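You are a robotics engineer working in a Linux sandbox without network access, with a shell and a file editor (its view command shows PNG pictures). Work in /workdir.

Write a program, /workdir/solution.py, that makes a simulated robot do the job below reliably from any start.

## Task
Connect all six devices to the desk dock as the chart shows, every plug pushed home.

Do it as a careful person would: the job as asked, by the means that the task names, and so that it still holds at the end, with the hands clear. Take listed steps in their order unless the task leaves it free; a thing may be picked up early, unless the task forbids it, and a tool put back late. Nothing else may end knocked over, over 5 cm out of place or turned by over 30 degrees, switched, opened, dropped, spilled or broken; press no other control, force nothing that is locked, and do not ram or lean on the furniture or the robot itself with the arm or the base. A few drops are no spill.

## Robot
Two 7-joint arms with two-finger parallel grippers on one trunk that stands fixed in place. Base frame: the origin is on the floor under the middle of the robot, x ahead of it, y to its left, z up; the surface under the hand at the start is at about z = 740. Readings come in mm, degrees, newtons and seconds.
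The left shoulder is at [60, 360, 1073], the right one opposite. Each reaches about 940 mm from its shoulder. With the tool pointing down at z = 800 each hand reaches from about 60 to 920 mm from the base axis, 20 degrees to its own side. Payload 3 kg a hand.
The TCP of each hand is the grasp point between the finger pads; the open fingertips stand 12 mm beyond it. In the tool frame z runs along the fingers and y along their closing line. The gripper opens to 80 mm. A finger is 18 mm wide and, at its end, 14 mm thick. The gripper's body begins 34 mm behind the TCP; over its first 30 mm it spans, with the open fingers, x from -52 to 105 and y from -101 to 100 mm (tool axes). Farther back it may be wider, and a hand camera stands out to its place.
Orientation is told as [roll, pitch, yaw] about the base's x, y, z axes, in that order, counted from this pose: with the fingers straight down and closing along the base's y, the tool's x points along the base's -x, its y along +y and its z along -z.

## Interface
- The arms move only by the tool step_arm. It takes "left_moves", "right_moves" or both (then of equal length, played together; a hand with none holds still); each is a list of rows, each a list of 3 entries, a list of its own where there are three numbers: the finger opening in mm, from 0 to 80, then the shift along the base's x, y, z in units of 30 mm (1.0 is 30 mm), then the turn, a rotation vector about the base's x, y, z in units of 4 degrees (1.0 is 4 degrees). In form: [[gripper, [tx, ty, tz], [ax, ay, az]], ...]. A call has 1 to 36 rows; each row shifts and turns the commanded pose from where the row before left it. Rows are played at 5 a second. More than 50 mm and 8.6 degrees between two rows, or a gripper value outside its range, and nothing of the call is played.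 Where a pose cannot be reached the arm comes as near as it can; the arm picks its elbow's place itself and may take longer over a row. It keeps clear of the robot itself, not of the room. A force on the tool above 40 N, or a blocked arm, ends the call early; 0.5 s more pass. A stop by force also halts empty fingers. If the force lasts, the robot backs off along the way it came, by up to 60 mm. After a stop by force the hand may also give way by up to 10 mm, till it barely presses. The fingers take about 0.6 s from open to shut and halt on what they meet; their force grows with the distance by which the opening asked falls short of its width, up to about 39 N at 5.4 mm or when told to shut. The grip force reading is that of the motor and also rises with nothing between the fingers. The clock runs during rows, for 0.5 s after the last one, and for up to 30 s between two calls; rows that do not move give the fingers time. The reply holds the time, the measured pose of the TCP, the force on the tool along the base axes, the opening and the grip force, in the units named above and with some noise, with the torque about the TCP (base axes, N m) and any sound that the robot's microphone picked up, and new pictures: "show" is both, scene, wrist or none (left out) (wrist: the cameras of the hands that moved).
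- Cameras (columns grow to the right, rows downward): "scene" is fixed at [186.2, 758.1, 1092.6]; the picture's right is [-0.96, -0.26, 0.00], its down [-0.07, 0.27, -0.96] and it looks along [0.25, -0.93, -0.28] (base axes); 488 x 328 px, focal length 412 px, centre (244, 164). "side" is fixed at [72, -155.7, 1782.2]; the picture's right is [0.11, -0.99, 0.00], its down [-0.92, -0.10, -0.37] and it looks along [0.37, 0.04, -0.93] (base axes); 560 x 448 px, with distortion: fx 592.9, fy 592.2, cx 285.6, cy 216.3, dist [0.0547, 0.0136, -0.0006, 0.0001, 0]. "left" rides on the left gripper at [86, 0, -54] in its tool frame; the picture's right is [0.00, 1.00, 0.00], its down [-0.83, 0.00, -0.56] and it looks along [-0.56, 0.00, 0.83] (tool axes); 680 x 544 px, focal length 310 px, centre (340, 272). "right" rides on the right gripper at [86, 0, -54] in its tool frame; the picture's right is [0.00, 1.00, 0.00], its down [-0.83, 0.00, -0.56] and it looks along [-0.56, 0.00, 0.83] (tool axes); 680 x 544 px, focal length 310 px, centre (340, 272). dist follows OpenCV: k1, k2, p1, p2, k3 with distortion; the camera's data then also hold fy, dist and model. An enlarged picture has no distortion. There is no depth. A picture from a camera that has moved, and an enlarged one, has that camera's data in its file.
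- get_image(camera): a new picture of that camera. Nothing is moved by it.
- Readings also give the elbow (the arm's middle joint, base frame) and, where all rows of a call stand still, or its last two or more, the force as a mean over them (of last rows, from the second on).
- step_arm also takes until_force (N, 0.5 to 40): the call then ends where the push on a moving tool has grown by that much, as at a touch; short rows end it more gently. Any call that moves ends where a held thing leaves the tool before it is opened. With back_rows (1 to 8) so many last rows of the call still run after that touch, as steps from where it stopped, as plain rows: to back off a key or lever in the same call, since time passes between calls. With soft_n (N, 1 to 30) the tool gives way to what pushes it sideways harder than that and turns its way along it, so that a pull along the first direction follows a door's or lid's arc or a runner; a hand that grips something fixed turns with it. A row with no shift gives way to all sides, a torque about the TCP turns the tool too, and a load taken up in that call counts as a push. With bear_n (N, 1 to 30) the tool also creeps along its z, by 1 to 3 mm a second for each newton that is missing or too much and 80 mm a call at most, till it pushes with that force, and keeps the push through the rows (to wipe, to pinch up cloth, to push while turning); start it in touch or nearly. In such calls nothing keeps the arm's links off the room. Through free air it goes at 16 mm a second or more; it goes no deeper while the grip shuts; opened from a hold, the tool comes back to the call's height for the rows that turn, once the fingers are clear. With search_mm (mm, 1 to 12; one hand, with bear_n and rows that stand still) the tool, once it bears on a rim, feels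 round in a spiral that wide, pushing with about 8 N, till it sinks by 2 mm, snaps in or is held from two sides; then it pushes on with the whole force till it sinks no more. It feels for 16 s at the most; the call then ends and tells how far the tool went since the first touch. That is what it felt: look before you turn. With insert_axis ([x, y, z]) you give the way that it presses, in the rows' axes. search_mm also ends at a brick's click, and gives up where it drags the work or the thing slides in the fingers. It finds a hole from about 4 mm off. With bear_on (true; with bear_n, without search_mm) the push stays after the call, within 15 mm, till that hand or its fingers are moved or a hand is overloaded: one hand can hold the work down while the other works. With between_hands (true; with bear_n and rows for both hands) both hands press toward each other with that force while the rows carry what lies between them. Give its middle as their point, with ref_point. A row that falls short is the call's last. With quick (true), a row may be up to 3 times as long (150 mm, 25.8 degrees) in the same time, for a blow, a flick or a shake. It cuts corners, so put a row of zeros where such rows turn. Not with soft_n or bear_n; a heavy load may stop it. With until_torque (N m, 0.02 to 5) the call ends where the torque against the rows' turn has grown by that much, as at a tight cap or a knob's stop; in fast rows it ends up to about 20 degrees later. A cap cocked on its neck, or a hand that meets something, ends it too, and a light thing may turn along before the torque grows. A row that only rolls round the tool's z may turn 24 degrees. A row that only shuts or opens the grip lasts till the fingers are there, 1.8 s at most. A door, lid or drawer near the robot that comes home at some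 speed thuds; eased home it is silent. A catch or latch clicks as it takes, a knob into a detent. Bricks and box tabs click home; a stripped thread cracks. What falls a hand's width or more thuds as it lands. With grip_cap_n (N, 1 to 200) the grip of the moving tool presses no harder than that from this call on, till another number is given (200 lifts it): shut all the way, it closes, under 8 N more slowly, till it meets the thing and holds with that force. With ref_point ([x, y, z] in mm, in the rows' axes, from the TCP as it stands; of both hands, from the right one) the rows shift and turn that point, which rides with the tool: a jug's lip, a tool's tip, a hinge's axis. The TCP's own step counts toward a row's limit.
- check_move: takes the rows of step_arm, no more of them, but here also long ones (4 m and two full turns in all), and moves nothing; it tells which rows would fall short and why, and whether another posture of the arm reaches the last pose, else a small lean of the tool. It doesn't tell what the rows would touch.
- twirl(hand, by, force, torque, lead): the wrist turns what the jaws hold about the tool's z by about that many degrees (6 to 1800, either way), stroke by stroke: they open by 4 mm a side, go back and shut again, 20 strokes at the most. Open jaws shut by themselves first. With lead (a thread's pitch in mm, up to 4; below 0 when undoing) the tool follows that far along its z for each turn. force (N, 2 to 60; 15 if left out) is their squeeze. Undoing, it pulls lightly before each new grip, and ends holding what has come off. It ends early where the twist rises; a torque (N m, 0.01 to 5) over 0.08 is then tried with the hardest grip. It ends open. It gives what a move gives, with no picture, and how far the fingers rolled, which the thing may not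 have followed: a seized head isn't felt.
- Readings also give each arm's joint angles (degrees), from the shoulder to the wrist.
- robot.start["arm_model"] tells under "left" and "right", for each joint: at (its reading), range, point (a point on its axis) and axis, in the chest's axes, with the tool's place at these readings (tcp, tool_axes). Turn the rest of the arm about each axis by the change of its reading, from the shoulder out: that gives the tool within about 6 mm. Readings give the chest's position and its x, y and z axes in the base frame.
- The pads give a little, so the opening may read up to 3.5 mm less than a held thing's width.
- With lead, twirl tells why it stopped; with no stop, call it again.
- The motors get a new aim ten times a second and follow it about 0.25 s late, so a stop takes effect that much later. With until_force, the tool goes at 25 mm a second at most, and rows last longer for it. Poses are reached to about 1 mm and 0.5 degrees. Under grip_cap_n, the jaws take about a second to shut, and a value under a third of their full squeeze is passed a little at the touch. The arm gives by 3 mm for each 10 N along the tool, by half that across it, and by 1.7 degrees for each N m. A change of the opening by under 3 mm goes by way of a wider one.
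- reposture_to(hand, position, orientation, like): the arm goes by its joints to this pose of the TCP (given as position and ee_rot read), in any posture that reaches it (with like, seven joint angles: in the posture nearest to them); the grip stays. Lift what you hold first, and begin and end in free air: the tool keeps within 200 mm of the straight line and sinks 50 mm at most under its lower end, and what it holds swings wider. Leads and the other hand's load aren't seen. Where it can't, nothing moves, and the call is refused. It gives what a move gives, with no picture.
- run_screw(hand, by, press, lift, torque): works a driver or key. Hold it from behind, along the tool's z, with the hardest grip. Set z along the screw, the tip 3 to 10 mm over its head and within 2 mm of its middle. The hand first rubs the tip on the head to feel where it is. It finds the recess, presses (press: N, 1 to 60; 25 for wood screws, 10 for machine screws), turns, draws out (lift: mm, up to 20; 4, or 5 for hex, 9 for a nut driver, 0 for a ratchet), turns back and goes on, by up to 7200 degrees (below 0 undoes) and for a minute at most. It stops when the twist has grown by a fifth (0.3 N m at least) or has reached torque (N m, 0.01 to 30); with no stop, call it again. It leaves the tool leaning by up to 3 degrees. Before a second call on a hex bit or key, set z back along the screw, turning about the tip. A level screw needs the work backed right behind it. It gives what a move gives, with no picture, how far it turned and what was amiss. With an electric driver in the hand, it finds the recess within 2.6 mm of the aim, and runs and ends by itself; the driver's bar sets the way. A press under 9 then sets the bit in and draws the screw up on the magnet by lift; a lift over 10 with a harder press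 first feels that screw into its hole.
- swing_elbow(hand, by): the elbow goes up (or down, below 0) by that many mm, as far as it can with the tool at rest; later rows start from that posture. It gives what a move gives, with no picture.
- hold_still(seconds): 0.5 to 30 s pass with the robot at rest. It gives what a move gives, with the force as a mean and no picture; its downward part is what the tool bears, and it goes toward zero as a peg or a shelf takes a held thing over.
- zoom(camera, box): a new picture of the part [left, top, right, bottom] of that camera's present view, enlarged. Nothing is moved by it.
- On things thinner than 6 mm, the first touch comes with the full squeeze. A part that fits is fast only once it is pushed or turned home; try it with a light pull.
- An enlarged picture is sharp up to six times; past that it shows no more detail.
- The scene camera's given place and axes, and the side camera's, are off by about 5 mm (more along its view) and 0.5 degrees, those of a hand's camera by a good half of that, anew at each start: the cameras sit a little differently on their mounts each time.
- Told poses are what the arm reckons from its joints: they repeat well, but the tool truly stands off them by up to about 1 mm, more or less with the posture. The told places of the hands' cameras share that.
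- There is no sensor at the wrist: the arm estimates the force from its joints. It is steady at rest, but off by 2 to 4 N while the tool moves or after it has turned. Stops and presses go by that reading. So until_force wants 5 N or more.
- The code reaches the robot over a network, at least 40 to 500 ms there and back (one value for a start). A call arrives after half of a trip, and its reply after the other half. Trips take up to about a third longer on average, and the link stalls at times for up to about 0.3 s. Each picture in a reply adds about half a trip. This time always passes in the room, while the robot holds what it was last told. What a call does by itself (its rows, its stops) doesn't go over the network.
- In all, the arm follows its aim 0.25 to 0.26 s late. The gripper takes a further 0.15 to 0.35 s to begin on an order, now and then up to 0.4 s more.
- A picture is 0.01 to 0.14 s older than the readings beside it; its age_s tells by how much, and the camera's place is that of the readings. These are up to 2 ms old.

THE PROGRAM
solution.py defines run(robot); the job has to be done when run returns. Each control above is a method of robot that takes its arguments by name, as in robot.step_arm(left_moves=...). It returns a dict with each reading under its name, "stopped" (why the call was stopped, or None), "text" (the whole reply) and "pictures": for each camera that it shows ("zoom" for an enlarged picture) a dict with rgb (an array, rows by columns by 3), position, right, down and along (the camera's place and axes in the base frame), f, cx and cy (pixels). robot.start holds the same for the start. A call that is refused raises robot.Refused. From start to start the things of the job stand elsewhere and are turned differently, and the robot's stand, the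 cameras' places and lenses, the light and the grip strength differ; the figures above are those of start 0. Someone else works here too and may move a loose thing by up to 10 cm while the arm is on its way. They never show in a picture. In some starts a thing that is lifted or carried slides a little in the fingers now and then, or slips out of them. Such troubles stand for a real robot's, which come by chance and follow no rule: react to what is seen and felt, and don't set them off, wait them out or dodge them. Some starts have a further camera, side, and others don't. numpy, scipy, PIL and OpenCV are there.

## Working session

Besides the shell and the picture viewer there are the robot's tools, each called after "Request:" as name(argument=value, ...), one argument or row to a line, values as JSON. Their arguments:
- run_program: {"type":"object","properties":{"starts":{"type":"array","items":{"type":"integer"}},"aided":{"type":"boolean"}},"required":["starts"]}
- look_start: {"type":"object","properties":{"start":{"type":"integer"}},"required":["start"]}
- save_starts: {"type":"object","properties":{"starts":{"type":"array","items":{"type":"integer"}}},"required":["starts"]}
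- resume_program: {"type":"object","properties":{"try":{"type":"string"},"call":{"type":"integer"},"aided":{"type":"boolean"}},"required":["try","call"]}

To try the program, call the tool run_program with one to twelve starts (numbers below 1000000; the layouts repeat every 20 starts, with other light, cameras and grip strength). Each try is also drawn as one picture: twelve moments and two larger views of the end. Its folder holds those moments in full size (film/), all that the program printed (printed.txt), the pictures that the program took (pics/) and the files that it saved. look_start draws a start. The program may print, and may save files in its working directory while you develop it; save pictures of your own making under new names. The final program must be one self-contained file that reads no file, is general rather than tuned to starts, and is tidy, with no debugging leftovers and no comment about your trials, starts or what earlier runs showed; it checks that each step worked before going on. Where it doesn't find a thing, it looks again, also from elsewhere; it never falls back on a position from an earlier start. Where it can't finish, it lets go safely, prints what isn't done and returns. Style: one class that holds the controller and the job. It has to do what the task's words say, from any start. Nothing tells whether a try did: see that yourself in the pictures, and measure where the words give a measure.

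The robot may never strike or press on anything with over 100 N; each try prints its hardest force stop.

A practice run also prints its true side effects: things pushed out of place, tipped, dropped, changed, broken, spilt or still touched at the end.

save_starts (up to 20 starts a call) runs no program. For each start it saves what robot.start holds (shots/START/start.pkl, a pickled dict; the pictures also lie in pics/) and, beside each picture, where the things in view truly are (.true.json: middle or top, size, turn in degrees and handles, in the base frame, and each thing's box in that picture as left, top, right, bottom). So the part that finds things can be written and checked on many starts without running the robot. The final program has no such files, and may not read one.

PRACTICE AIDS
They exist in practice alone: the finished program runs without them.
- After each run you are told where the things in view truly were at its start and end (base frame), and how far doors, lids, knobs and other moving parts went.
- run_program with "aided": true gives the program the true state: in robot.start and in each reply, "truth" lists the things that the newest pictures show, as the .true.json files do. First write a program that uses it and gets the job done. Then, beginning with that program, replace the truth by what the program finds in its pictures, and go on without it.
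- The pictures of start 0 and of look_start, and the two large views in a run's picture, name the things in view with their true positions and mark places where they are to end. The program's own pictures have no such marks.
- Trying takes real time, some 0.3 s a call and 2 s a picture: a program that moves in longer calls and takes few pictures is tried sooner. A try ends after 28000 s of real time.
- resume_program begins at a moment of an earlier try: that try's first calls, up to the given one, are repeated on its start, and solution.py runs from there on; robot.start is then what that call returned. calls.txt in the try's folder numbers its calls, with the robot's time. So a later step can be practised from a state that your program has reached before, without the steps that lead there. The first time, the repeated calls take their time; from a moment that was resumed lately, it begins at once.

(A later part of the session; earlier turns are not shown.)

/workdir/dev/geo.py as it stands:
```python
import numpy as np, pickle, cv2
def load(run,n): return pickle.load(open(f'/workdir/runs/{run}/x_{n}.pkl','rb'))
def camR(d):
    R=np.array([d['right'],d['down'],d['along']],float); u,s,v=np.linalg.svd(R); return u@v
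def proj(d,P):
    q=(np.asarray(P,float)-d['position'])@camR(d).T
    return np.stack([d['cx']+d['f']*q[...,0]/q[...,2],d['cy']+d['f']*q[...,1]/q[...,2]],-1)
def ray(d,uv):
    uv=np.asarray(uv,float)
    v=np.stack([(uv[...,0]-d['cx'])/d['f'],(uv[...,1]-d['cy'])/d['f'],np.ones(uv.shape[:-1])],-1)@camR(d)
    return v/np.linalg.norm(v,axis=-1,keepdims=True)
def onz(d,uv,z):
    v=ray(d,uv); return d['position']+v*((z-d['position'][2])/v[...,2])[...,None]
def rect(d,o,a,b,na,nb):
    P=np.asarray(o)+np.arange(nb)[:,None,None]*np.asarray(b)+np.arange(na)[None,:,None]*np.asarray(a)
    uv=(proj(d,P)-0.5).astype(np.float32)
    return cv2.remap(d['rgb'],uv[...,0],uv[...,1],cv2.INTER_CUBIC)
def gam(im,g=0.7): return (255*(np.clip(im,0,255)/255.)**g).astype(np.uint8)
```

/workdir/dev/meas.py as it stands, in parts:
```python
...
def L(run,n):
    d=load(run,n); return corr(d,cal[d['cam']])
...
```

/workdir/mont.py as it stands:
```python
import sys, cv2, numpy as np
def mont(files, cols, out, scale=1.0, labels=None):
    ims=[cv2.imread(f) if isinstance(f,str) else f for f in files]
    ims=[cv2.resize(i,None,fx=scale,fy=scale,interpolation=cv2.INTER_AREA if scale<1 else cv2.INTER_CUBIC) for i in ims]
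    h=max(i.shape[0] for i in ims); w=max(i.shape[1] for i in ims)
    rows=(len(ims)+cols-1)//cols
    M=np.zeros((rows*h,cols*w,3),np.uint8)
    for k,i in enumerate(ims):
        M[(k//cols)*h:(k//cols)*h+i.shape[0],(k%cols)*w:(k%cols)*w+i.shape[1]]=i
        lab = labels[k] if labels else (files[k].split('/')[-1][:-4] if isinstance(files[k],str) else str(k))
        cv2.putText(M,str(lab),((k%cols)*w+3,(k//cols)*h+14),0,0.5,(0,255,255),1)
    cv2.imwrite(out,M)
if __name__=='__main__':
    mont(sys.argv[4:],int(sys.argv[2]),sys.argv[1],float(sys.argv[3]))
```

View /workdir/v/a.png

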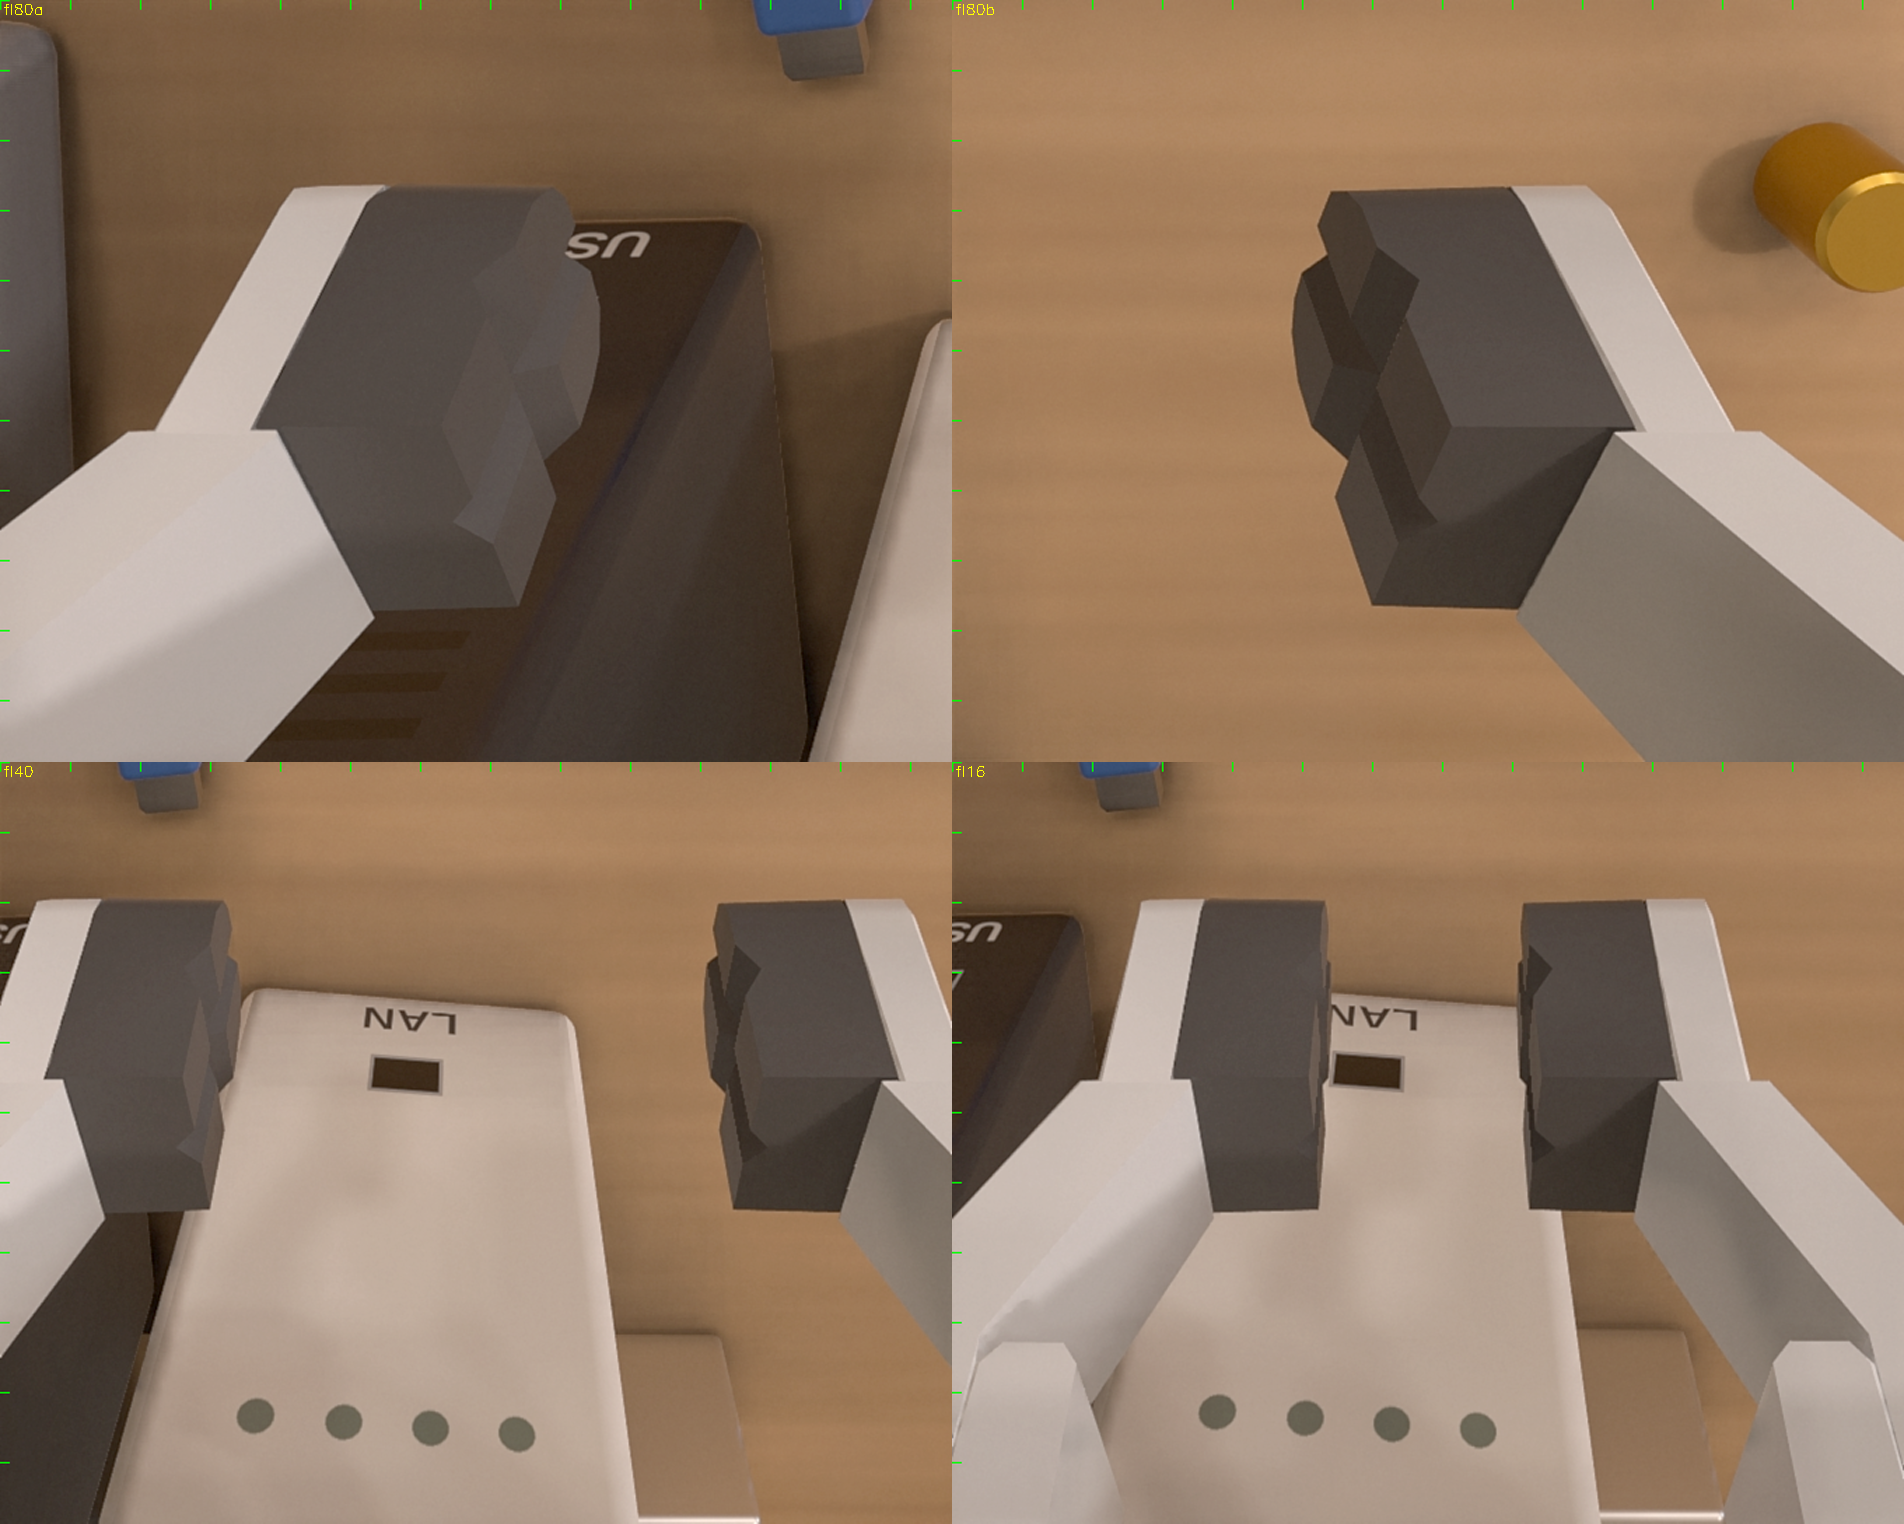

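```bash
cd /workdir/dev; cat > c2.py <<'E'
from meas import *
from scipy.optimize import least_squares
np.set_printoptions(suppress=True,precision=2)
P={'A':[('fl80a',-1,368,203),('fl40',-1,95,149),('fl16',-1,250,149),('fl80b',1,572,203),('fl40',1,848,149)],
'B':[('fl80a',-1,253,429),('fl40',-1,46,316),('fl16',-1,220,316),('fl80b',1,683,429),('fl40',1,899,317)],
'C':[('fl80a',-1,277,431),('fl40',-1,63,318),('fl16',-1,238,318),('fl80b',1,663,433),('fl40',1,883,319)],
'D':[('fl80a',-1,374,617),('fl40',-1,105,456),('fl16',-1,262,456),('fl80b',1,565,614),('fl40',1,840,454)],
'E':[('fl80a',-1,519,605),('fl40',-1,210,448),('fl16',-1,367,447),('fl80b',1,420,604),('fl40',1,734,447)],
'G':[('fl80a',-1,385,186),('fl40',-1,102,138),('fl16',-1,254,137),('fl80b',1,558,187),('fl40',1,843,139)],
'H':[('fl80a',-1,552,188),('fl40',-1,222,139),('fl16',-1,372,139),('fl80b',1,379,191),('fl40',1,718,142)],
'K':[('fl80a',-1,128,432),('fl16',-1,129,319),('fl80b',1,809,432),('fl16',1,817,319)]}
for k,v in P.items():
    def f(x):
        r=[]
        for n,s,u,w in v:
            d=L('005_start1',n); q=d['tcp']+d['R']@[x[0],s*(x[1]+d['w']/2)+x[3],x[2]]
            r+=list(proj(d,q)-np.array([u,w])/1.4)
        return r
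    s=least_squares(f,[5,5,0,0]); print(k,s.x,np.std(s.fun))
E
python c2.py
```

```text
A [7.99 9.59 7.9  0.86] 1.4190989825922016
B [ 7.88  9.64 -6.21  0.85] 1.2334383115063354
C [ 7.85  8.46 -6.35  0.92] 1.1606431435857256
D [-10.04   8.39  -6.44   0.95] 1.5097586417834399
E [-10.04   0.36  -5.82   0.92] 1.1959178985398013
G [7.02 9.74 9.83 0.95] 1.439190809450759
H [ 5.44  0.22 10.92  0.63] 0.8153622875343883
K [ 8.32 15.7  -6.65  0.84] 1.7666810814951115
```

```bash
cd /workdir/dev; cat > see.py <<'E'
import itertools
from types import SimpleNamespace as Thing
import cv2
import numpy as np
from scipy.spatial.transform import Rotation

UP = np.array([0., 0., 1.])
DESK = 740.

def heading(yaw):
    a = np.radians(yaw)
    return np.array([np.cos(a), np.sin(a), 0.])

def spin(yaw):
    return Rotation.from_euler('z', yaw, degrees=True).as_matrix()

def placed(points, poses):
    """Points of a thing's own frame in the base frame, for each pose (x, y, yaw) on the desk."""
    poses = np.atleast_2d(poses)
    c, s = np.cos(np.radians(poses[:, 2:3])), np.sin(np.radians(poses[:, 2:3]))
    x, y, z = np.asarray(points, float).T
    return np.stack([poses[:, 0:1] + c * x - s * y, poses[:, 1:2] + s * x + c * y, DESK + z + 0 * c], -1)

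def project(view, points):
    q = (points - view.eye) @ view.axes.T
    return view.centre + view.f * q[..., :2] / np.maximum(q[..., 2:], 1.) - .5

def sample(image, pixels):
    return cv2.remap(image, pixels.astype(np.float32), None, cv2.INTER_LINEAR, borderValue=0)

def climb(score, start, steps, reach=2, rounds=4):
    """Maximises a batched score on ever finer grids."""
    grid = np.array(list(itertools.product(range(-reach, reach + 1), repeat=len(start))))
    best = np.array(start, float)
    for k in range(rounds):
        tried = best + grid * np.array(steps) / 2 ** k
        values = score(tried)
        best = tried[np.argmax(values)]
    return best, values.max()

# Edges of a finger pad in the tool frame (y from the pad's face); the pad lies toward PAD_MIDDLE.
PAD_EDGES = np.array([[[9, 9.6, 8.2], [9, 9.6, -5.9]], [[9, 8.45, -6.05], [-9, 8.45, -6.1]],
                      [[-9, 8.45, -5.7], [-9, .4, -5.55]], [[7.5, 9.7, 10.6], [7, .3, 10.6]]])
PAD_MIDDLE = np.array([9, 4., -3])

def mount_error(view):
    along = np.linspace(.15, .85, 8)[:, None]
    grey = np.log(view.rgb.mean(2, dtype=np.float32) + 8)
    points, inward = [], []
    for side in (-1, 1):
        def real(p):
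            return view.tcp + (p + [0, view.width / 2, 0]) * [1, side, 1] @ view.rot.T
        for a, b in PAD_EDGES:
            line = real(a + along * (b - a))
            pixels = project(view, line)
            normal = (pixels[-1] - pixels[0])[::-1] * [1, -1]
            normal *= np.sign(normal @ (project(view, real(PAD_MIDDLE)) - pixels[0])) / np.linalg.norm(normal)
            points.append(line); inward.append(np.tile(normal, (len(line), 1)))
    points, inward = np.vstack(points), np.vstack(inward)
    sight = (view.tcp - view.eye) / np.linalg.norm(view.tcp - view.eye)
    swing = np.radians(np.cross(sight, points - view.tcp))
    error = np.zeros(4)
    for gap, steps, reach in ((3., [1.5, 1.5, 1.5, 0], 6), (1., [.4, .4, .4, .2], 2)):
        soft = cv2.GaussianBlur(grey, (0, 0), gap * .7)
        def score(e):
            pixels = project(view, points - e[:, None, :3] @ view.rot.T - e[:, None, 3:] * swing)
            step = sample(soft, pixels - gap * inward) - sample(soft, pixels + gap * inward)
            return step.reshape(len(e), 2, 4, -1).mean(3).sum(1) @ [1, 1, .5, .5]
        error, q = climb(score, error, steps, reach, 1 if gap > 2 else 4)
    return error, q
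E
cat > dv.py <<'E'
from see import *
import pickle,sys,time
sys.path.insert(0,'/workdir')
from mont import mont
np.set_printoptions(suppress=True,precision=2,linewidth=200)
def raw(run,n):
    d=pickle.load(open(f'/workdir/runs/{run}/x_{n}.pkl','rb'))
    u,_,vt=np.linalg.svd(np.array([d['right'],d['down'],d['along']],float))
    return Thing(rgb=d['rgb'],eye=np.array(d['position'],float),axes=u@vt,f=d['f'],centre=np.array([d['cx'],d['cy']]),tcp=d['tcp'],rot=d['R'],width=d['w'],truth=d['truth'],hand=d['cam'])
def gam(im,g=0.7): return np.ascontiguousarray((255*(np.clip(im,0,255)/255.)**g).astype(np.uint8))
E
cat > t1.py <<'E'
from dv import *
E=[]
for s in range(20,40):
    o=[]
    for h in 'lr':
        t=time.time(); r=[mount_error(raw(f's{s}',n+h)) for n in('top','ov')]
        o+=[r[0][0],r[1][0]-r[0][0],round(float(r[0][1]),1)]; E.append(r[0][0])
    print(s,*o)
print(time.time()-t,np.mean(E,0),np.std(E,0))
v=raw('s20','ovl'); print((v.eye-v.tcp)@v.rot, [(raw('s20',n).eye-raw('s20',n).tcp)@raw('s20',n).rot for n in('topl','zal','dock','fal')])
E
sed -i 's/grid = np.array(list(itertools.product(range(-reach, reach + 1), repeat=len(start))))/grid = np.array(list(itertools.product(*[range(-reach, reach + 1) if s else [0] for s in steps])))/' see.py; python t1.py
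```

```text
20 [ 3.75 -1.25 -0.85 -0.05] [ 0.4  -0.45 -0.65 -0.12] 5.6 [-2.7  -0.3  -0.45  0.2 ] [ 1.2   0.   -0.1  -0.05] 4.7
21 [-1.2   2.55 -1.7   0.08] [ 0.8   0.3  -0.1  -0.08] 4.4 [0.95 0.75 4.35 0.08] [-0.05  0.25 -0.25  0.  ] 4.6
22 [ 3.95 -5.35 -6.35 -0.03] [ 0.15  0.05  0.55 -0.08] 4.5 [ 0.6  -1.1  -0.15 -0.35] [0.85 0.85 0.15 0.  ] 4.5
23 [ 1.1   0.95 -0.3  -0.08] [ 0.25 -0.25  0.35 -0.1 ] 5.2 [-5.05  0.55  5.05  0.23] [ 0.45 -0.4   0.2  -0.05] 3.5
24 [-2.55 -2.15 -3.55 -0.1 ] [0.25 0.05 0.7  0.08] 4.2 [ 0.15  2.7  -6.25  0.15] [ 0.95 -0.3   0.15  0.  ] 5.2
25 [-0.7   2.15  1.05 -0.15] [0.55 0.05 0.25 0.1 ] 4.8 [-0.85  2.55 -0.35  0.28] [ 0.65 -0.2   0.   -0.2 ] 4.3
26 [2.   1.65 0.1  0.05] [-0.1  -0.35 -0.35 -0.03] 5.2 [-4.55  2.75  7.75  0.45] [ 0.2  -0.15  0.25  0.03] 5.0
27 [-0.75  1.7   5.45 -0.15] [-0.15  0.45 -0.3   0.13] 5.2 [-0.55  1.7  -0.85 -0.15] [0.2  0.15 0.65 0.02] 4.2
28 [ 0.7   1.85 -0.15 -0.3 ] [-0.1  -0.45  0.3   0.03] 5.0 [-2.3   0.5  -0.6   0.23] [ 0.1   0.2  -0.25  0.  ] 5.5
29 [ 0.65  1.15 -5.45  0.03] [0.55 0.25 0.6  0.  ] 3.9 [-1.15  0.05  4.05 -0.2 ] [ 0.5   0.1  -0.35 -0.13] 4.7
30 [ 0.4  -3.05 -0.15  0.03] [ 0.75 -0.4   0.55 -0.03] 4.1 [-5.15 -3.5   3.45  0.08] [ 0.4  -0.15  0.05  0.02] 3.8
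31 [-2.55  1.15 -0.45  0.2 ] [ 0.55  0.15  0.3  -0.23] 4.4 [-0.45 -1.    0.7   0.3 ] [0.25 0.15 0.4  0.03] 5.1
32 [-0.95  0.3  -3.3  -0.15] [-0.   -0.2   0.05  0.1 ] 4.6 [-5.3  -3.75  2.3   0.18] [ 1.    0.7  -0.3  -0.08] 4.9
33 [-3.05  2.85 -0.05 -0.08] [ 0.4  -0.3   0.25 -0.08] 4.6 [-1.5   4.   -0.9   0.03] [ 0.65  0.15 -0.25  0.  ] 4.0
34 [-1.8   1.6  -1.05 -0.23] [ 0.4  -0.65  0.4   0.05] 4.3 [ 0.65 -0.85 -1.65  0.3 ] [ 0.6   0.2   0.8  -0.08] 4.3
35 [ 1.35 -2.15 -1.1   0.23] [ 0.55 -0.    0.15 -0.05] 5.2 [-2.9   2.35 -2.65  0.03] [ 0.45 -0.25 -0.05  0.03] 3.8
36 [ 0.85 -3.15  0.85 -0.18] [ 0.05 -0.3   0.45  0.02] 3.8 [ 0.55  0.5  -1.95  0.05] [-0.05  0.25  0.7  -0.05] 4.9
37 [ 2.85 -0.4  -1.    0.1 ] [ 0.5  -0.1  -0.05 -0.05] 5.5 [-6.4  -1.65  1.25 -0.3 ] [ 0.6   0.65  0.4  -0.02] 5.5
38 [ 4.75 -2.    0.55 -0.28] [ 0.35  0.4  -0.05  0.12] 4.9 [ 5.3  1.2 -1.4 -0.1] [ 0.5  0.3 -0.2  0. ] 4.6
39 [1.05 1.   0.35 0.05] [ 0.4   0.1  -0.05 -0.03] 5.3 [-4.05  0.35  1.9  -0.25] [ 0.65  0.2  -0.15  0.02] 4.6
0.10313582420349121 [-0.62  0.18 -0.09  0.01] [2.73 2.11 2.89 0.19]
[ 85.19   0.34 -54.55] [array([ 85.67,  -0.2 , -55.04]), array([ 85.18,   0.16, -54.37]), array([ 85.15,   0.43, -54.49]), array([ 85.92,   0.16, -55.01])]
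```

```bash
cd /workdir/dev; cat >> dv.py <<'E'
import functools
@functools.lru_cache(None)
def err(run,h):
    return np.mean([mount_error(raw(run,n+h[0]))[0] for n in('top','ov')],0)
def fix(v,e):
    sight=(v.tcp-v.eye)/np.linalg.norm(v.tcp-v.eye)
    v.eye=v.eye+v.rot@e[:3]; v.axes=v.axes@Rotation.from_rotvec(sight*e[3],degrees=True).as_matrix().T
    return v
def view(run,n):
    v=raw(run,n); return fix(v,err(run,v.hand))
E
cat > t2.py <<'E'
from dv import *
M=np.array([[1/3,1/3,1/3],[1,-1,0],[0,1,-1]])
def feat(rgb): return np.log(np.asarray(rgb,float)+4)@M.T
T=[]
for s in range(20,40):
  for n in('topl','ovl','topr','ovr'):
    v=view(f's{s}',n)
    g=np.array([[x,y,740.] for x in np.arange(330,560,10) for y in v.eye[1]+np.arange(-200,200,10)])[None]
    c=sample(v.rgb,project(v,g))[0]; c=c[c.sum(1)>0]; tb=np.median(feat(c),0)
    f=np.array([[v.tcp+v.rot@[9,sd*(40+y),z] for sd in(-1,1) for y,z in((12,4),(12,0),(12,-3),(15,-9),(18,-12),(21,-15))]])
    fc=np.median(feat(sample(v.rgb,project(v,f))[0]),0)
    T.append(np.r_[tb,fc,tb-fc])
T=np.array(T).reshape(20,4,-1)
for k in range(4): print(T[:,k].mean(0),T[:,k].std(0))
D={'router':(551.96,318,-4.76,82,132),'drive':(532.4,233,0,96,118),'bank':(495.6,120,-8,82,62),'dock':(557.45,-60,0,84,62),'spk':(533.6,-246,0,78,116),'mic':(559.5,-358,8,20,54),'proj':(530,-460,3,92,78)}
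for j,n in enumerate(('topl','ovl','topr','ovr')):
    v=view('s21',n)
    for k,(x,y,a,d,h) in D.items():
        if (y>0)!=(j<2) and k!='dock': continue
        p=placed([[d/2+u,w,h] for u in(-8,0,8) for w in(-15,-8,8,15)],[x,y,a]); print(n,k,np.median(feat(sample(v.rgb,project(v,p))[0]),0)-T[1,j,:3])
E
python t2.py
```

```text
[ 4.55  0.28  0.32  5.07  0.04  0.   -0.52  0.24  0.32] [0.12 0.04 0.04 0.09 0.04 0.04 0.04 0.01 0.01]
[ 4.49  0.29  0.36  4.97  0.05  0.01 -0.48  0.25  0.35] [0.13 0.04 0.04 0.09 0.04 0.04 0.05 0.01 0.01]
[ 4.28  0.28  0.35  5.04  0.03  0.   -0.76  0.25  0.34] [0.1  0.04 0.04 0.1  0.04 0.04 0.03 0.   0.01]
[ 4.25  0.3   0.39  4.9   0.04  0.01 -0.65  0.26  0.37] [0.12 0.04 0.04 0.1  0.04 0.04 0.05 0.01 0.01]
topl router [ 0.53 -0.2  -0.24]
topl drive [-0.94 -0.18 -0.27]
topl bank [-0.01 -0.21 -0.29]
topl dock [-0.72 -0.18 -0.25]
ovl router [ 0.53 -0.21 -0.27]
ovl drive [-1.   -0.16 -0.27]
ovl bank [ 0.03 -0.22 -0.33]
ovl dock [-0.41 -0.19 -0.28]
topr dock [-0.13 -0.23 -0.35]
topr spk [ 0.45  0.04 -0.24]
topr mic [-0.93 -0.18 -0.28]
topr proj [ 0.55 -0.17 -0.15]
ovr dock [-0.43 -0.23 -0.37]
ovr spk [ 0.47  0.03 -0.28]
ovr mic [-0.92 -0.18 -0.34]
ovr proj [ 0.59 -0.18 -0.19]
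```

```bash
cd /workdir/dev; cat >> see.py <<'E'

TONE = np.array([[1 / 3, 1 / 3, 1 / 3], [1, -1, 0], [0, 1, -1]], np.float32)
FINGER = np.array([[x, y, z] for x in (-10, 10) for y, z in ((-1, 13), (15, 13), (-1, -7), (17, -7))])
KNUCKLE = np.array([[x, y, z] for x in (-12, 12) for y, z in ((7, -6), (17, -6), (16, -38), (48, -30), (48, -38))])

def tone(rgb):
    """Log brightness, redness and yellowness."""
    return np.log(rgb.astype(np.float32) + 4) @ TONE.T

def finger_tone(view):
    spots = np.array([[[9, side * (view.width / 2 + y), z] for side in (-1, 1)
                       for y, z in ((12, 4), (12, 0), (12, -3), (15, -9), (18, -12), (21, -15))]])
    return np.median(sample(tone(view.rgb), project(view, view.tcp + spots @ view.rot.T))[0], 0)

def develop(view, white):
    view.tone = tone(cv2.GaussianBlur(view.rgb.astype(np.float32), (0, 0), .6)) - white
    view.clear = np.ones(view.rgb.shape[:2], np.float32)
    parts = [(p + [0, view.width / 2, 0]) * [1, side, 1] for p in (FINGER, KNUCKLE) for side in (-1, 1)]
    parts.append(np.array(list(itertools.product((-24, 24), (-101, 101), (-34, -60)))))
    for part in parts:
        hull = cv2.convexHull(project(view, view.tcp + part @ view.rot.T).round().astype(np.int32))
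        cv2.fillConvexPoly(view.clear, hull, 0)
    return view

def likeness(tones, mean, spread):
    return np.exp(-.5 * (((tones - np.float32(mean)) / np.float32(spread)) ** 2).sum(-1))

def block(x0, x1, width, z0, z1, radius):
    return Thing(middle=np.array([(x0 + x1) / 2, 0, (z0 + z1) / 2]), half=np.array([x1 - x0, width, z1 - z0]) / 2, radius=radius)

def local(points, pose):
    return (points - [pose[0], pose[1], DESK]) @ spin(pose[2])

def outline(box, eye, count=8):
    """Silhouette of a rounded box seen from eye: points and outward normals, edge by edge."""
    core = box.half - box.radius
    points, normals = [], []
    for k in range(3):
        i, j = (k + 1) % 3, (k + 2) % 3
        for sign in itertools.product((-1, 1), repeat=2):
            corner = box.middle[[i, j]] + core[[i, j]] * sign
            sight = corner - eye[[i, j]]
            normal = np.array([sight[1], -sight[0]]) / np.linalg.norm(sight)
            if core[k] < 1 or np.prod(normal * sign) <= 0:
                continue
            n = np.zeros(3); n[[i, j]] = np.abs(normal) * sign
            p = np.zeros((count, 3)); p[:, [i, j]] = corner
            p[:, k] = box.middle[k] + core[k] * np.linspace(-1, 1, count)
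            points.append(p + box.radius * n); normals.append(np.tile(n, (count, 1)))
    return np.reshape(points, (-1, count, 3)), np.reshape(normals, (-1, count, 3))

def hidden(eye, points, things):
    """Which points lie behind one of the things, seen from eye."""
    out = np.zeros(points.shape[:-1], bool)
    for thing in things:
        start = local(eye, thing.pose); way = local(points, thing.pose) - start
        way[np.abs(way) < 1e-6] = 1e-6
        for box in thing.boxes:
            a, b = (box.middle - box.half - start) / way, (box.middle + box.half - start) / way
            near, far = np.minimum(a, b).max(-1), np.maximum(a, b).min(-1)
            out |= (near < far) & (near < .97) & (far > 0)
    return out

def device(width, depth, height, colour, *more):
    return Thing(width=width, depth=depth, height=height, colour=colour, pose=None,
                 boxes=[block(0, depth, width, 0, height, 4.), *more])
def devices():
    return dict(
    dock=device(234, 84, 62, (-1.05, .04, .03)),
    speaker=device(70, 78, 116, (-.25, .29, .1)),
    projector=device(72, 92, 78, (-.15, .08, .19)),
    router=device(72, 82, 132, (0, .04, .07)),
    drive=device(48, 96, 118, (-1.46, .05, .05)),
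    bank=device(66, 82, 62, (-.5, .03, .03)),
    mic=device(64, 72, 54, (-1.6, .06, .05), block(12, 60, 48, 85, 175, 23.)))

def stencil(length, width, yaw, cell, rim):
    reach = int((np.hypot(length, width) / 2 + rim) / cell) + 1
    x, y = np.mgrid[-reach:reach + 1, -reach:reach + 1] * cell
    c, s = heading(yaw)[:2]
    out = np.maximum(np.abs(c * x + s * y) - length / 2, np.abs(c * y - s * x) - width / 2)
    inside, ring = out < -cell / 2, (out > cell) & (out < rim)
    return (inside / inside.sum() - ring / ring.sum()).astype(np.float32)

def contour_fit(views, thing, pose, others, gaps, weights=(1, 2, 2)):
    for gap in gaps:
        seen = []
        for view in views:
            for box in thing.boxes[:2]:
                p, n = outline(box, local(view.eye, pose))
                world = placed(p.reshape(-1, 3), pose)
                ok = (sample(view.clear, project(view, world)) > .99) & ~hidden(view.eye, world, others)
                ok = ok.reshape(len(p), -1)
                use = ok.sum(1) >= 3
                if use.any():
                    px = gap * view.f / np.linalg.norm(view.eye - world.mean((0, 1)))
                    soft = cv2.GaussianBlur(view.tone, (0, 0), max(.6 * px, .3))
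                    seen.append((view, soft, (p - gap * n)[use], (p + gap * n)[use], ok[use]))
        def score(poses):
            total = np.zeros(len(poses))
            for view, soft, inner, outer, ok in seen:
                a, b = (sample(soft, project(view, placed(p.reshape(-1, 3), poses))) for p in (inner, outer))
                step = np.linalg.norm((a - b) * np.float32(weights), axis=-1).reshape(len(poses), len(ok), -1)
                total += (np.sqrt(step) * ok).sum((1, 2))
            return total / max(sum(s[4].sum() for s in seen), 1)
        pose, quality = climb(score, pose, [gap * .8, gap * .8, gap * 40 / thing.boxes[0].half[:2].max()], 2, 2)
    return pose, quality

def find_device(views, thing, others, area):
    cell = 3.
    x, y = np.mgrid[area[0]:area[1]:cell, area[2]:area[3]:cell]
    plane = np.stack([x, y, 0 * x + DESK + thing.height], -1)
    votes, count = 0, 0
    for view in views:
        pixels = project(view, plane)
        ok = (sample(view.clear, pixels) > .99) & ~hidden(view.eye, plane, others)
        votes = votes + ok * likeness(sample(view.tone, pixels), thing.colour, (.35, .06, .07))
        count = count + ok
    chart = (votes / np.maximum(count, 1)).astype(np.float32)
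    for other in others:
        q = local(plane, other.pose)
        chart[(np.abs(q[..., 0] - other.depth / 2) < other.depth / 2) & (np.abs(q[..., 1]) < other.width / 2)] = 0
    yaws = np.arange(-42, 43, 6.)
    fits = np.array([cv2.filter2D(chart, -1, stencil(thing.depth, thing.width, a, cell, 15), borderType=cv2.BORDER_CONSTANT) for a in yaws])
    k, i, j = np.unravel_index(np.argmax(fits), fits.shape)
    pose = np.r_[plane[i, j, :2] - heading(yaws[k])[:2] * thing.depth / 2, yaws[k]]
    thing.chart = chart
    return pose, fits.max()
E
cat >> dv.py <<'E'
@functools.lru_cache(None)
def white(run,h): return np.mean([finger_tone(view(run,n+h[0])) for n in('top','ov')],0)
def V(run,n):
    v=view(run,n); return develop(v,white(run,v.hand))
def draw(v,things,im=None,sc=1):
    if im is None: im=cv2.resize(gam(v.rgb[:,:,::-1]),None,fx=sc,fy=sc,interpolation=cv2.INTER_CUBIC)
    for t in things:
        if t.pose is None: continue
        for b in t.boxes:
            p,n=outline(b,local(v.eye,t.pose))
            for e in p:
                u=(project(v,placed(e[[0,-1]],t.pose))[0]+.5)*sc-.5
                if np.abs(u).max()<5000: cv2.line(im,tuple((u[0]*16).astype(int)),tuple((u[1]*16).astype(int)),(0,255,0),1,cv2.LINE_AA,4)
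    return im
E
cat > t3.py <<'E'
from dv import *
out={}
for s in map(int,sys.argv[1:]):
    t=time.time(); run=f's{s}'; vs=[V(run,n) for n in('topl','ovl','topr','ovr')]; D=devices(); o=[]
    for k,d in D.items():
        others=[e for e in D.values() if e.pose is not None and e is not d]
        p,q=find_device(vs,d,others,(400,1000,-700,650))
        d.pose,c=contour_fit(vs,d,p,others,(4,2,1)); o.append(f'{k[:3]} {q:.2f} {c:.2f} {np.abs(d.pose-p).max():.0f}')
    for k,d in D.items():
        d.pose,c=contour_fit(vs,d,d.pose,[e for e in D.values() if e is not d],(3,1.5,1))
    print(s,*o,round(time.time()-t,1),sep='|'); out[s]={k:d.pose for k,d in D.items()}
    pickle.dump(out[s],open(f'/workdir/runs/s{s}/dev.pkl','wb'))
    cv2.imwrite(f'/workdir/v/d{s}.png',np.hstack([draw(vs[0],D.values())[::-1,::-1][20:380,170:],draw(vs[2],D.values())[::-1,::-1][20:380,150:]]))
E
python t3.py $(seq 20 39); cd ..; python mont.py v/a.png 2 0.95 v/d2?.png
```

```text
20|doc 0.61 0.61 5|spe 0.82 0.74 6|pro 0.76 0.63 5|rou 0.61 0.51 12|dri 0.80 0.59 6|ban 0.77 0.69 6|mic 0.46 0.52 4|3.5
21|doc 0.61 0.50 4|spe 0.86 0.76 5|pro 0.77 0.68 8|rou 0.82 0.61 1|dri 0.73 0.65 2|ban 0.77 0.67 8|mic 0.47 0.44 7|3.3
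22|doc 0.55 0.50 4|spe 0.68 0.57 4|pro 0.75 0.65 5|rou 0.60 0.50 13|dri 0.60 0.67 6|ban 0.70 0.62 8|mic 0.39 0.54 4|3.3
23|doc 0.69 0.54 4|spe 0.83 0.66 4|pro 0.65 0.58 4|rou 0.75 0.69 5|dri 0.73 0.57 4|ban 0.64 0.59 4|mic 0.52 0.44 4|3.3
24|doc 0.63 0.62 6|spe 0.88 0.79 4|pro 0.83 0.68 5|rou 0.76 0.61 2|dri 0.79 0.63 4|ban 0.81 0.64 0|mic 0.58 0.47 4|3.1
25|doc 0.59 0.55 4|spe 0.83 0.68 4|pro 0.66 0.49 5|rou 0.71 0.61 6|dri 0.73 0.57 3|ban 0.58 0.55 7|mic 0.52 0.45 6|3.0
26|doc 0.66 0.54 3|spe 0.88 0.73 2|pro 0.82 0.78 5|rou 0.57 0.51 9|dri 0.76 0.67 5|ban 0.74 0.64 1|mic 0.33 0.51 6|3.1
27|doc 0.62 0.55 4|spe 0.88 0.68 6|pro 0.81 0.64 2|rou 0.67 0.62 4|dri 0.67 0.64 3|ban 0.58 0.64 2|mic 0.41 0.50 6|3.3
28|doc 0.59 0.53 4|spe 0.84 0.74 2|pro 0.83 0.79 6|rou 0.71 0.64 4|dri 0.70 0.67 4|ban 0.64 0.67 4|mic 0.51 0.49 3|3.4
29|doc 0.62 0.56 3|spe 0.84 0.75 4|pro 0.78 0.69 5|rou 0.64 0.53 5|dri 0.72 0.67 3|ban 0.74 0.61 6|mic 0.48 0.45 4|3.4
30|doc 0.50 0.54 7|spe 0.80 0.61 5|pro 0.56 0.59 10|rou 0.64 0.60 6|dri 0.81 0.57 5|ban 0.79 0.63 6|mic 0.39 0.45 7|3.4
31|doc 0.59 0.60 4|spe 0.84 0.79 5|pro 0.78 0.71 4|rou 0.76 0.63 2|dri 0.71 0.62 4|ban 0.77 0.64 4|mic 0.50 0.47 8|3.4
32|doc 0.61 0.56 3|spe 0.87 0.74 5|pro 0.83 0.74 3|rou 0.64 0.54 6|dri 0.67 0.65 5|ban 0.72 0.66 5|mic 0.50 0.43 4|3.3
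33|doc 0.61 0.60 6|spe 0.80 0.68 5|pro 0.44 0.64 15|rou 0.74 0.70 5|dri 0.70 0.59 6|ban 0.58 0.56 8|mic 0.42 0.47 6|3.3
34|doc 0.66 0.45 3|spe 0.82 0.60 2|pro 0.82 0.75 5|rou 0.66 0.51 3|dri 0.72 0.54 2|ban 0.84 0.59 2|mic 0.62 0.51 7|3.4
35|doc 0.66 0.58 3|spe 0.79 0.68 6|pro 0.48 0.27 10|rou 0.72 0.73 8|dri 0.60 0.51 7|ban 0.67 0.66 5|mic 0.40 0.45 6|3.6
36|doc 0.50 0.58 5|spe 0.73 0.71 7|pro 0.42 0.48 16|rou 0.61 0.40 9|dri 0.76 0.55 5|ban 0.55 0.58 5|mic 0.37 0.51 8|4.5
37|doc 0.60 0.54 6|spe 0.85 0.75 3|pro 0.80 0.79 8|rou 0.81 0.67 3|dri 0.74 0.70 2|ban 0.53 0.59 6|mic 0.53 0.42 3|3.8
38|doc 0.66 0.48 4|spe 0.87 0.68 3|pro 0.72 0.70 6|rou 0.73 0.29 11|dri 0.61 0.59 4|ban 0.54 0.63 6|mic 0.59 0.45 4|3.8
39|doc 0.65 0.55 4|spe 0.83 0.74 3|pro 0.69 0.67 9|rou 0.67 0.52 7|dri 0.87 0.66 3|ban 0.66 0.64 6|mic 0.44 0.47 6|3.4
```

View /workdir/v/a.png

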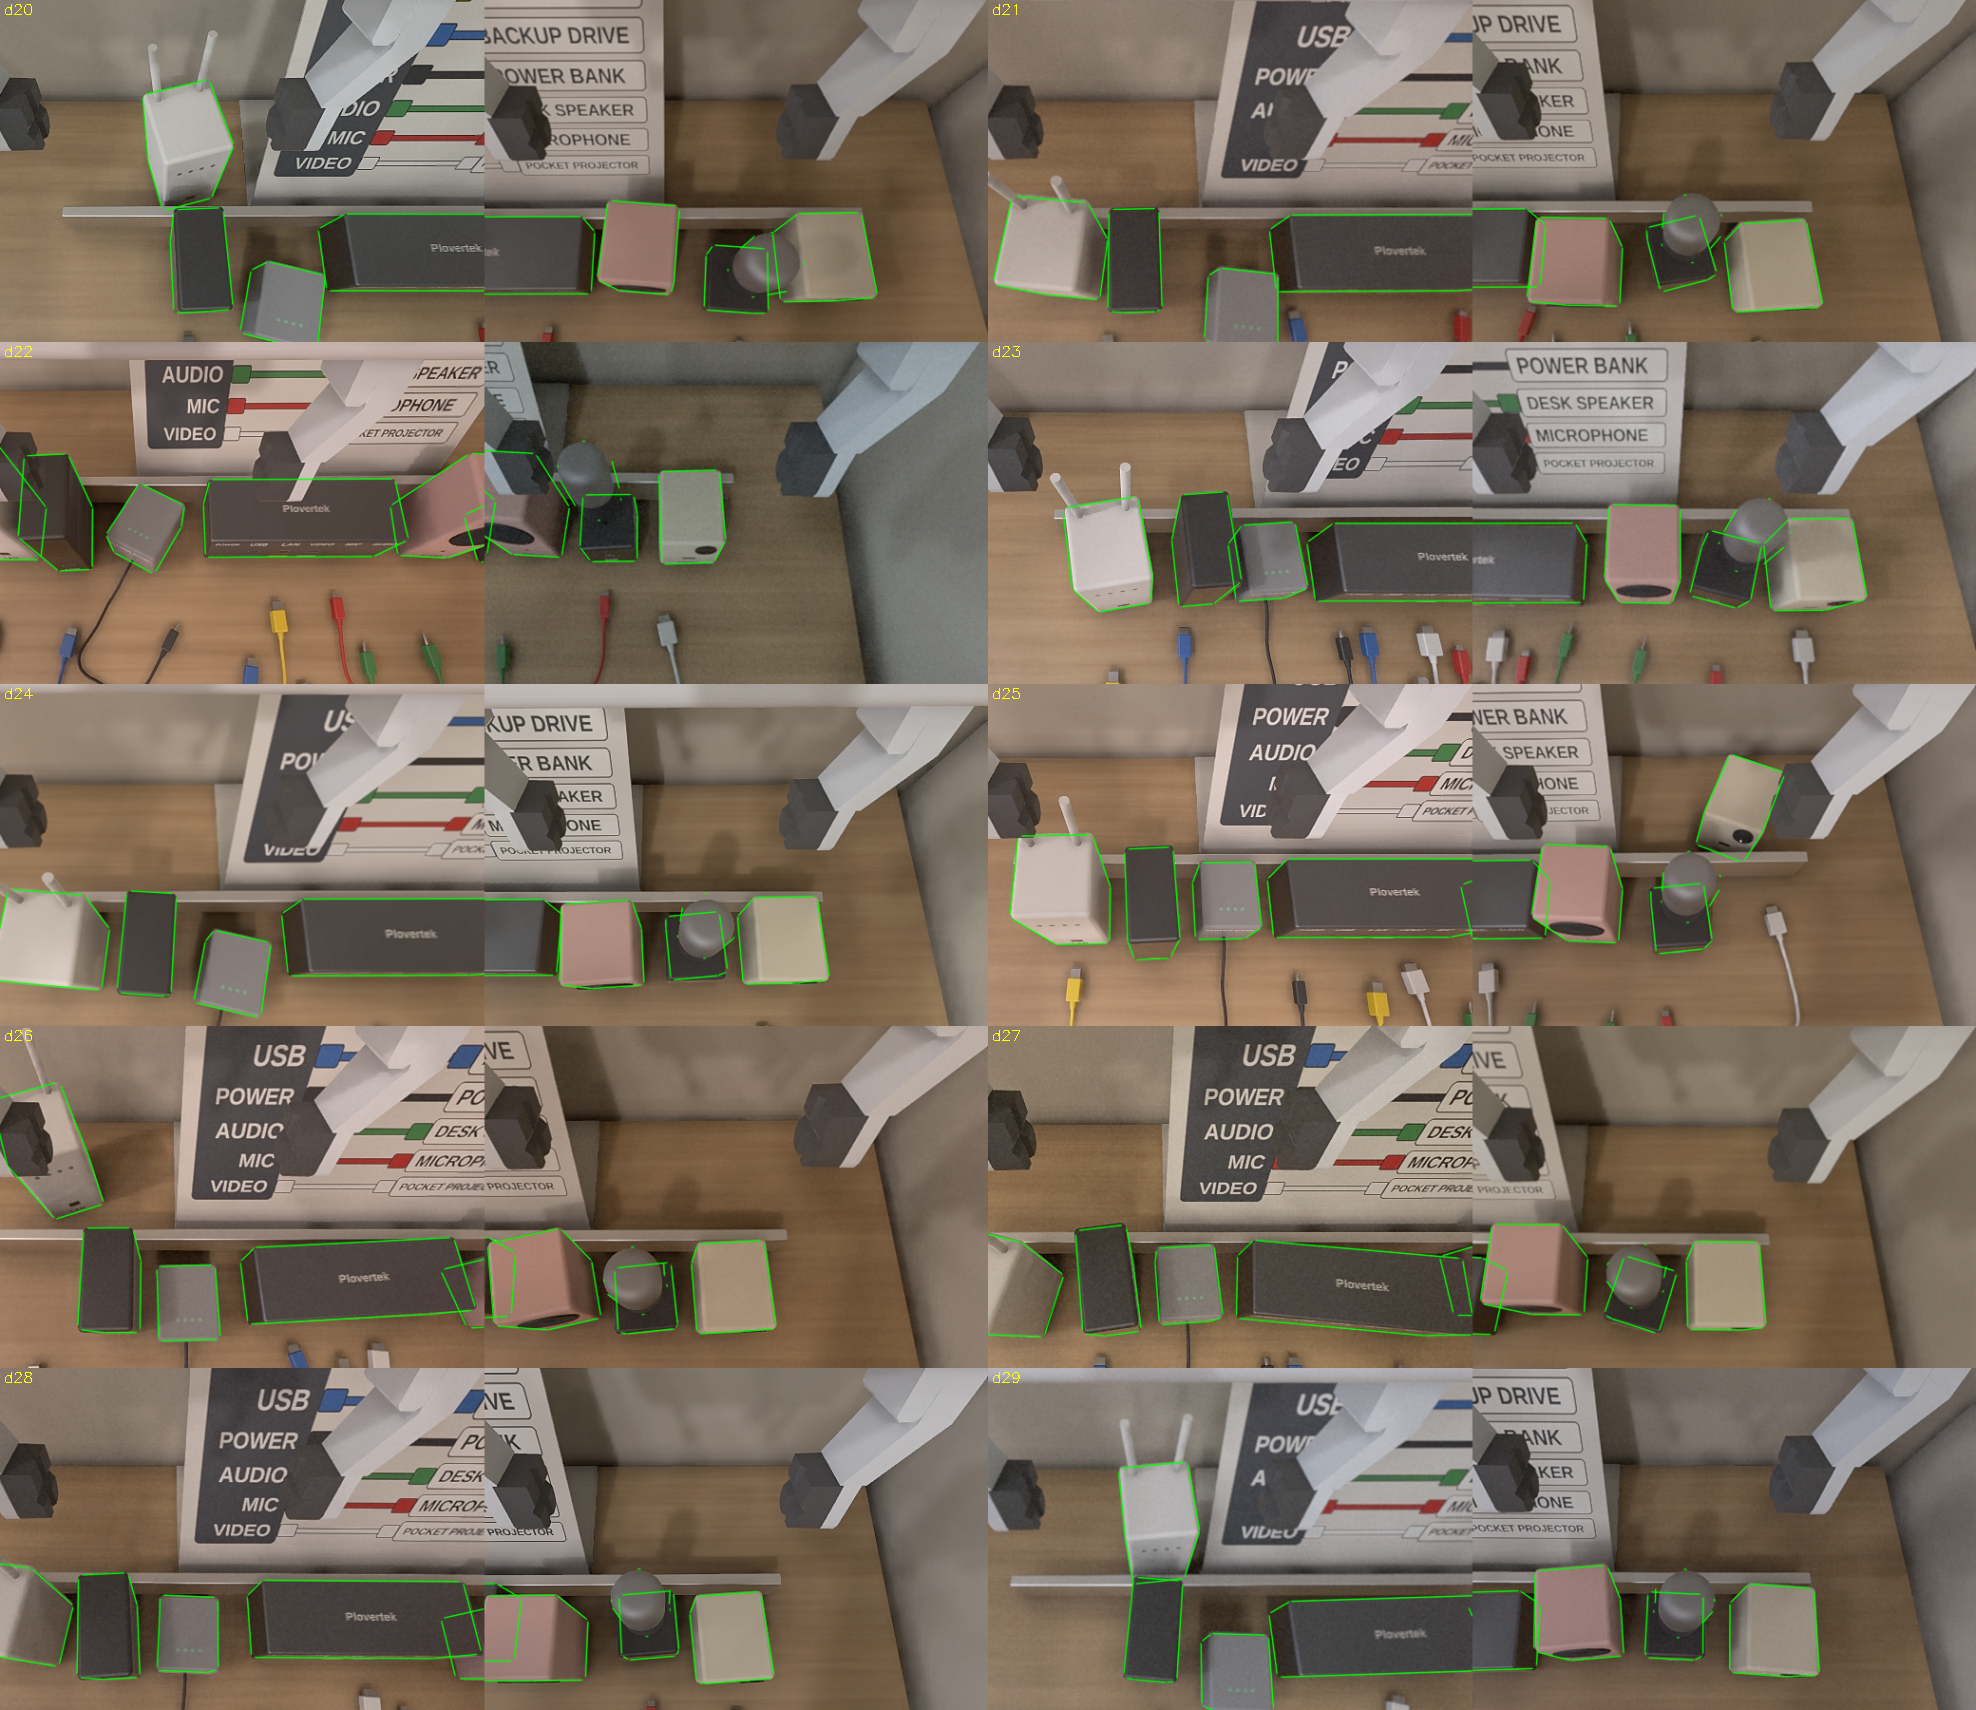

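```bash
cd /workdir; python mont.py v/a.png 2 0.8 v/d3?.png
```

```text
(no output)
```

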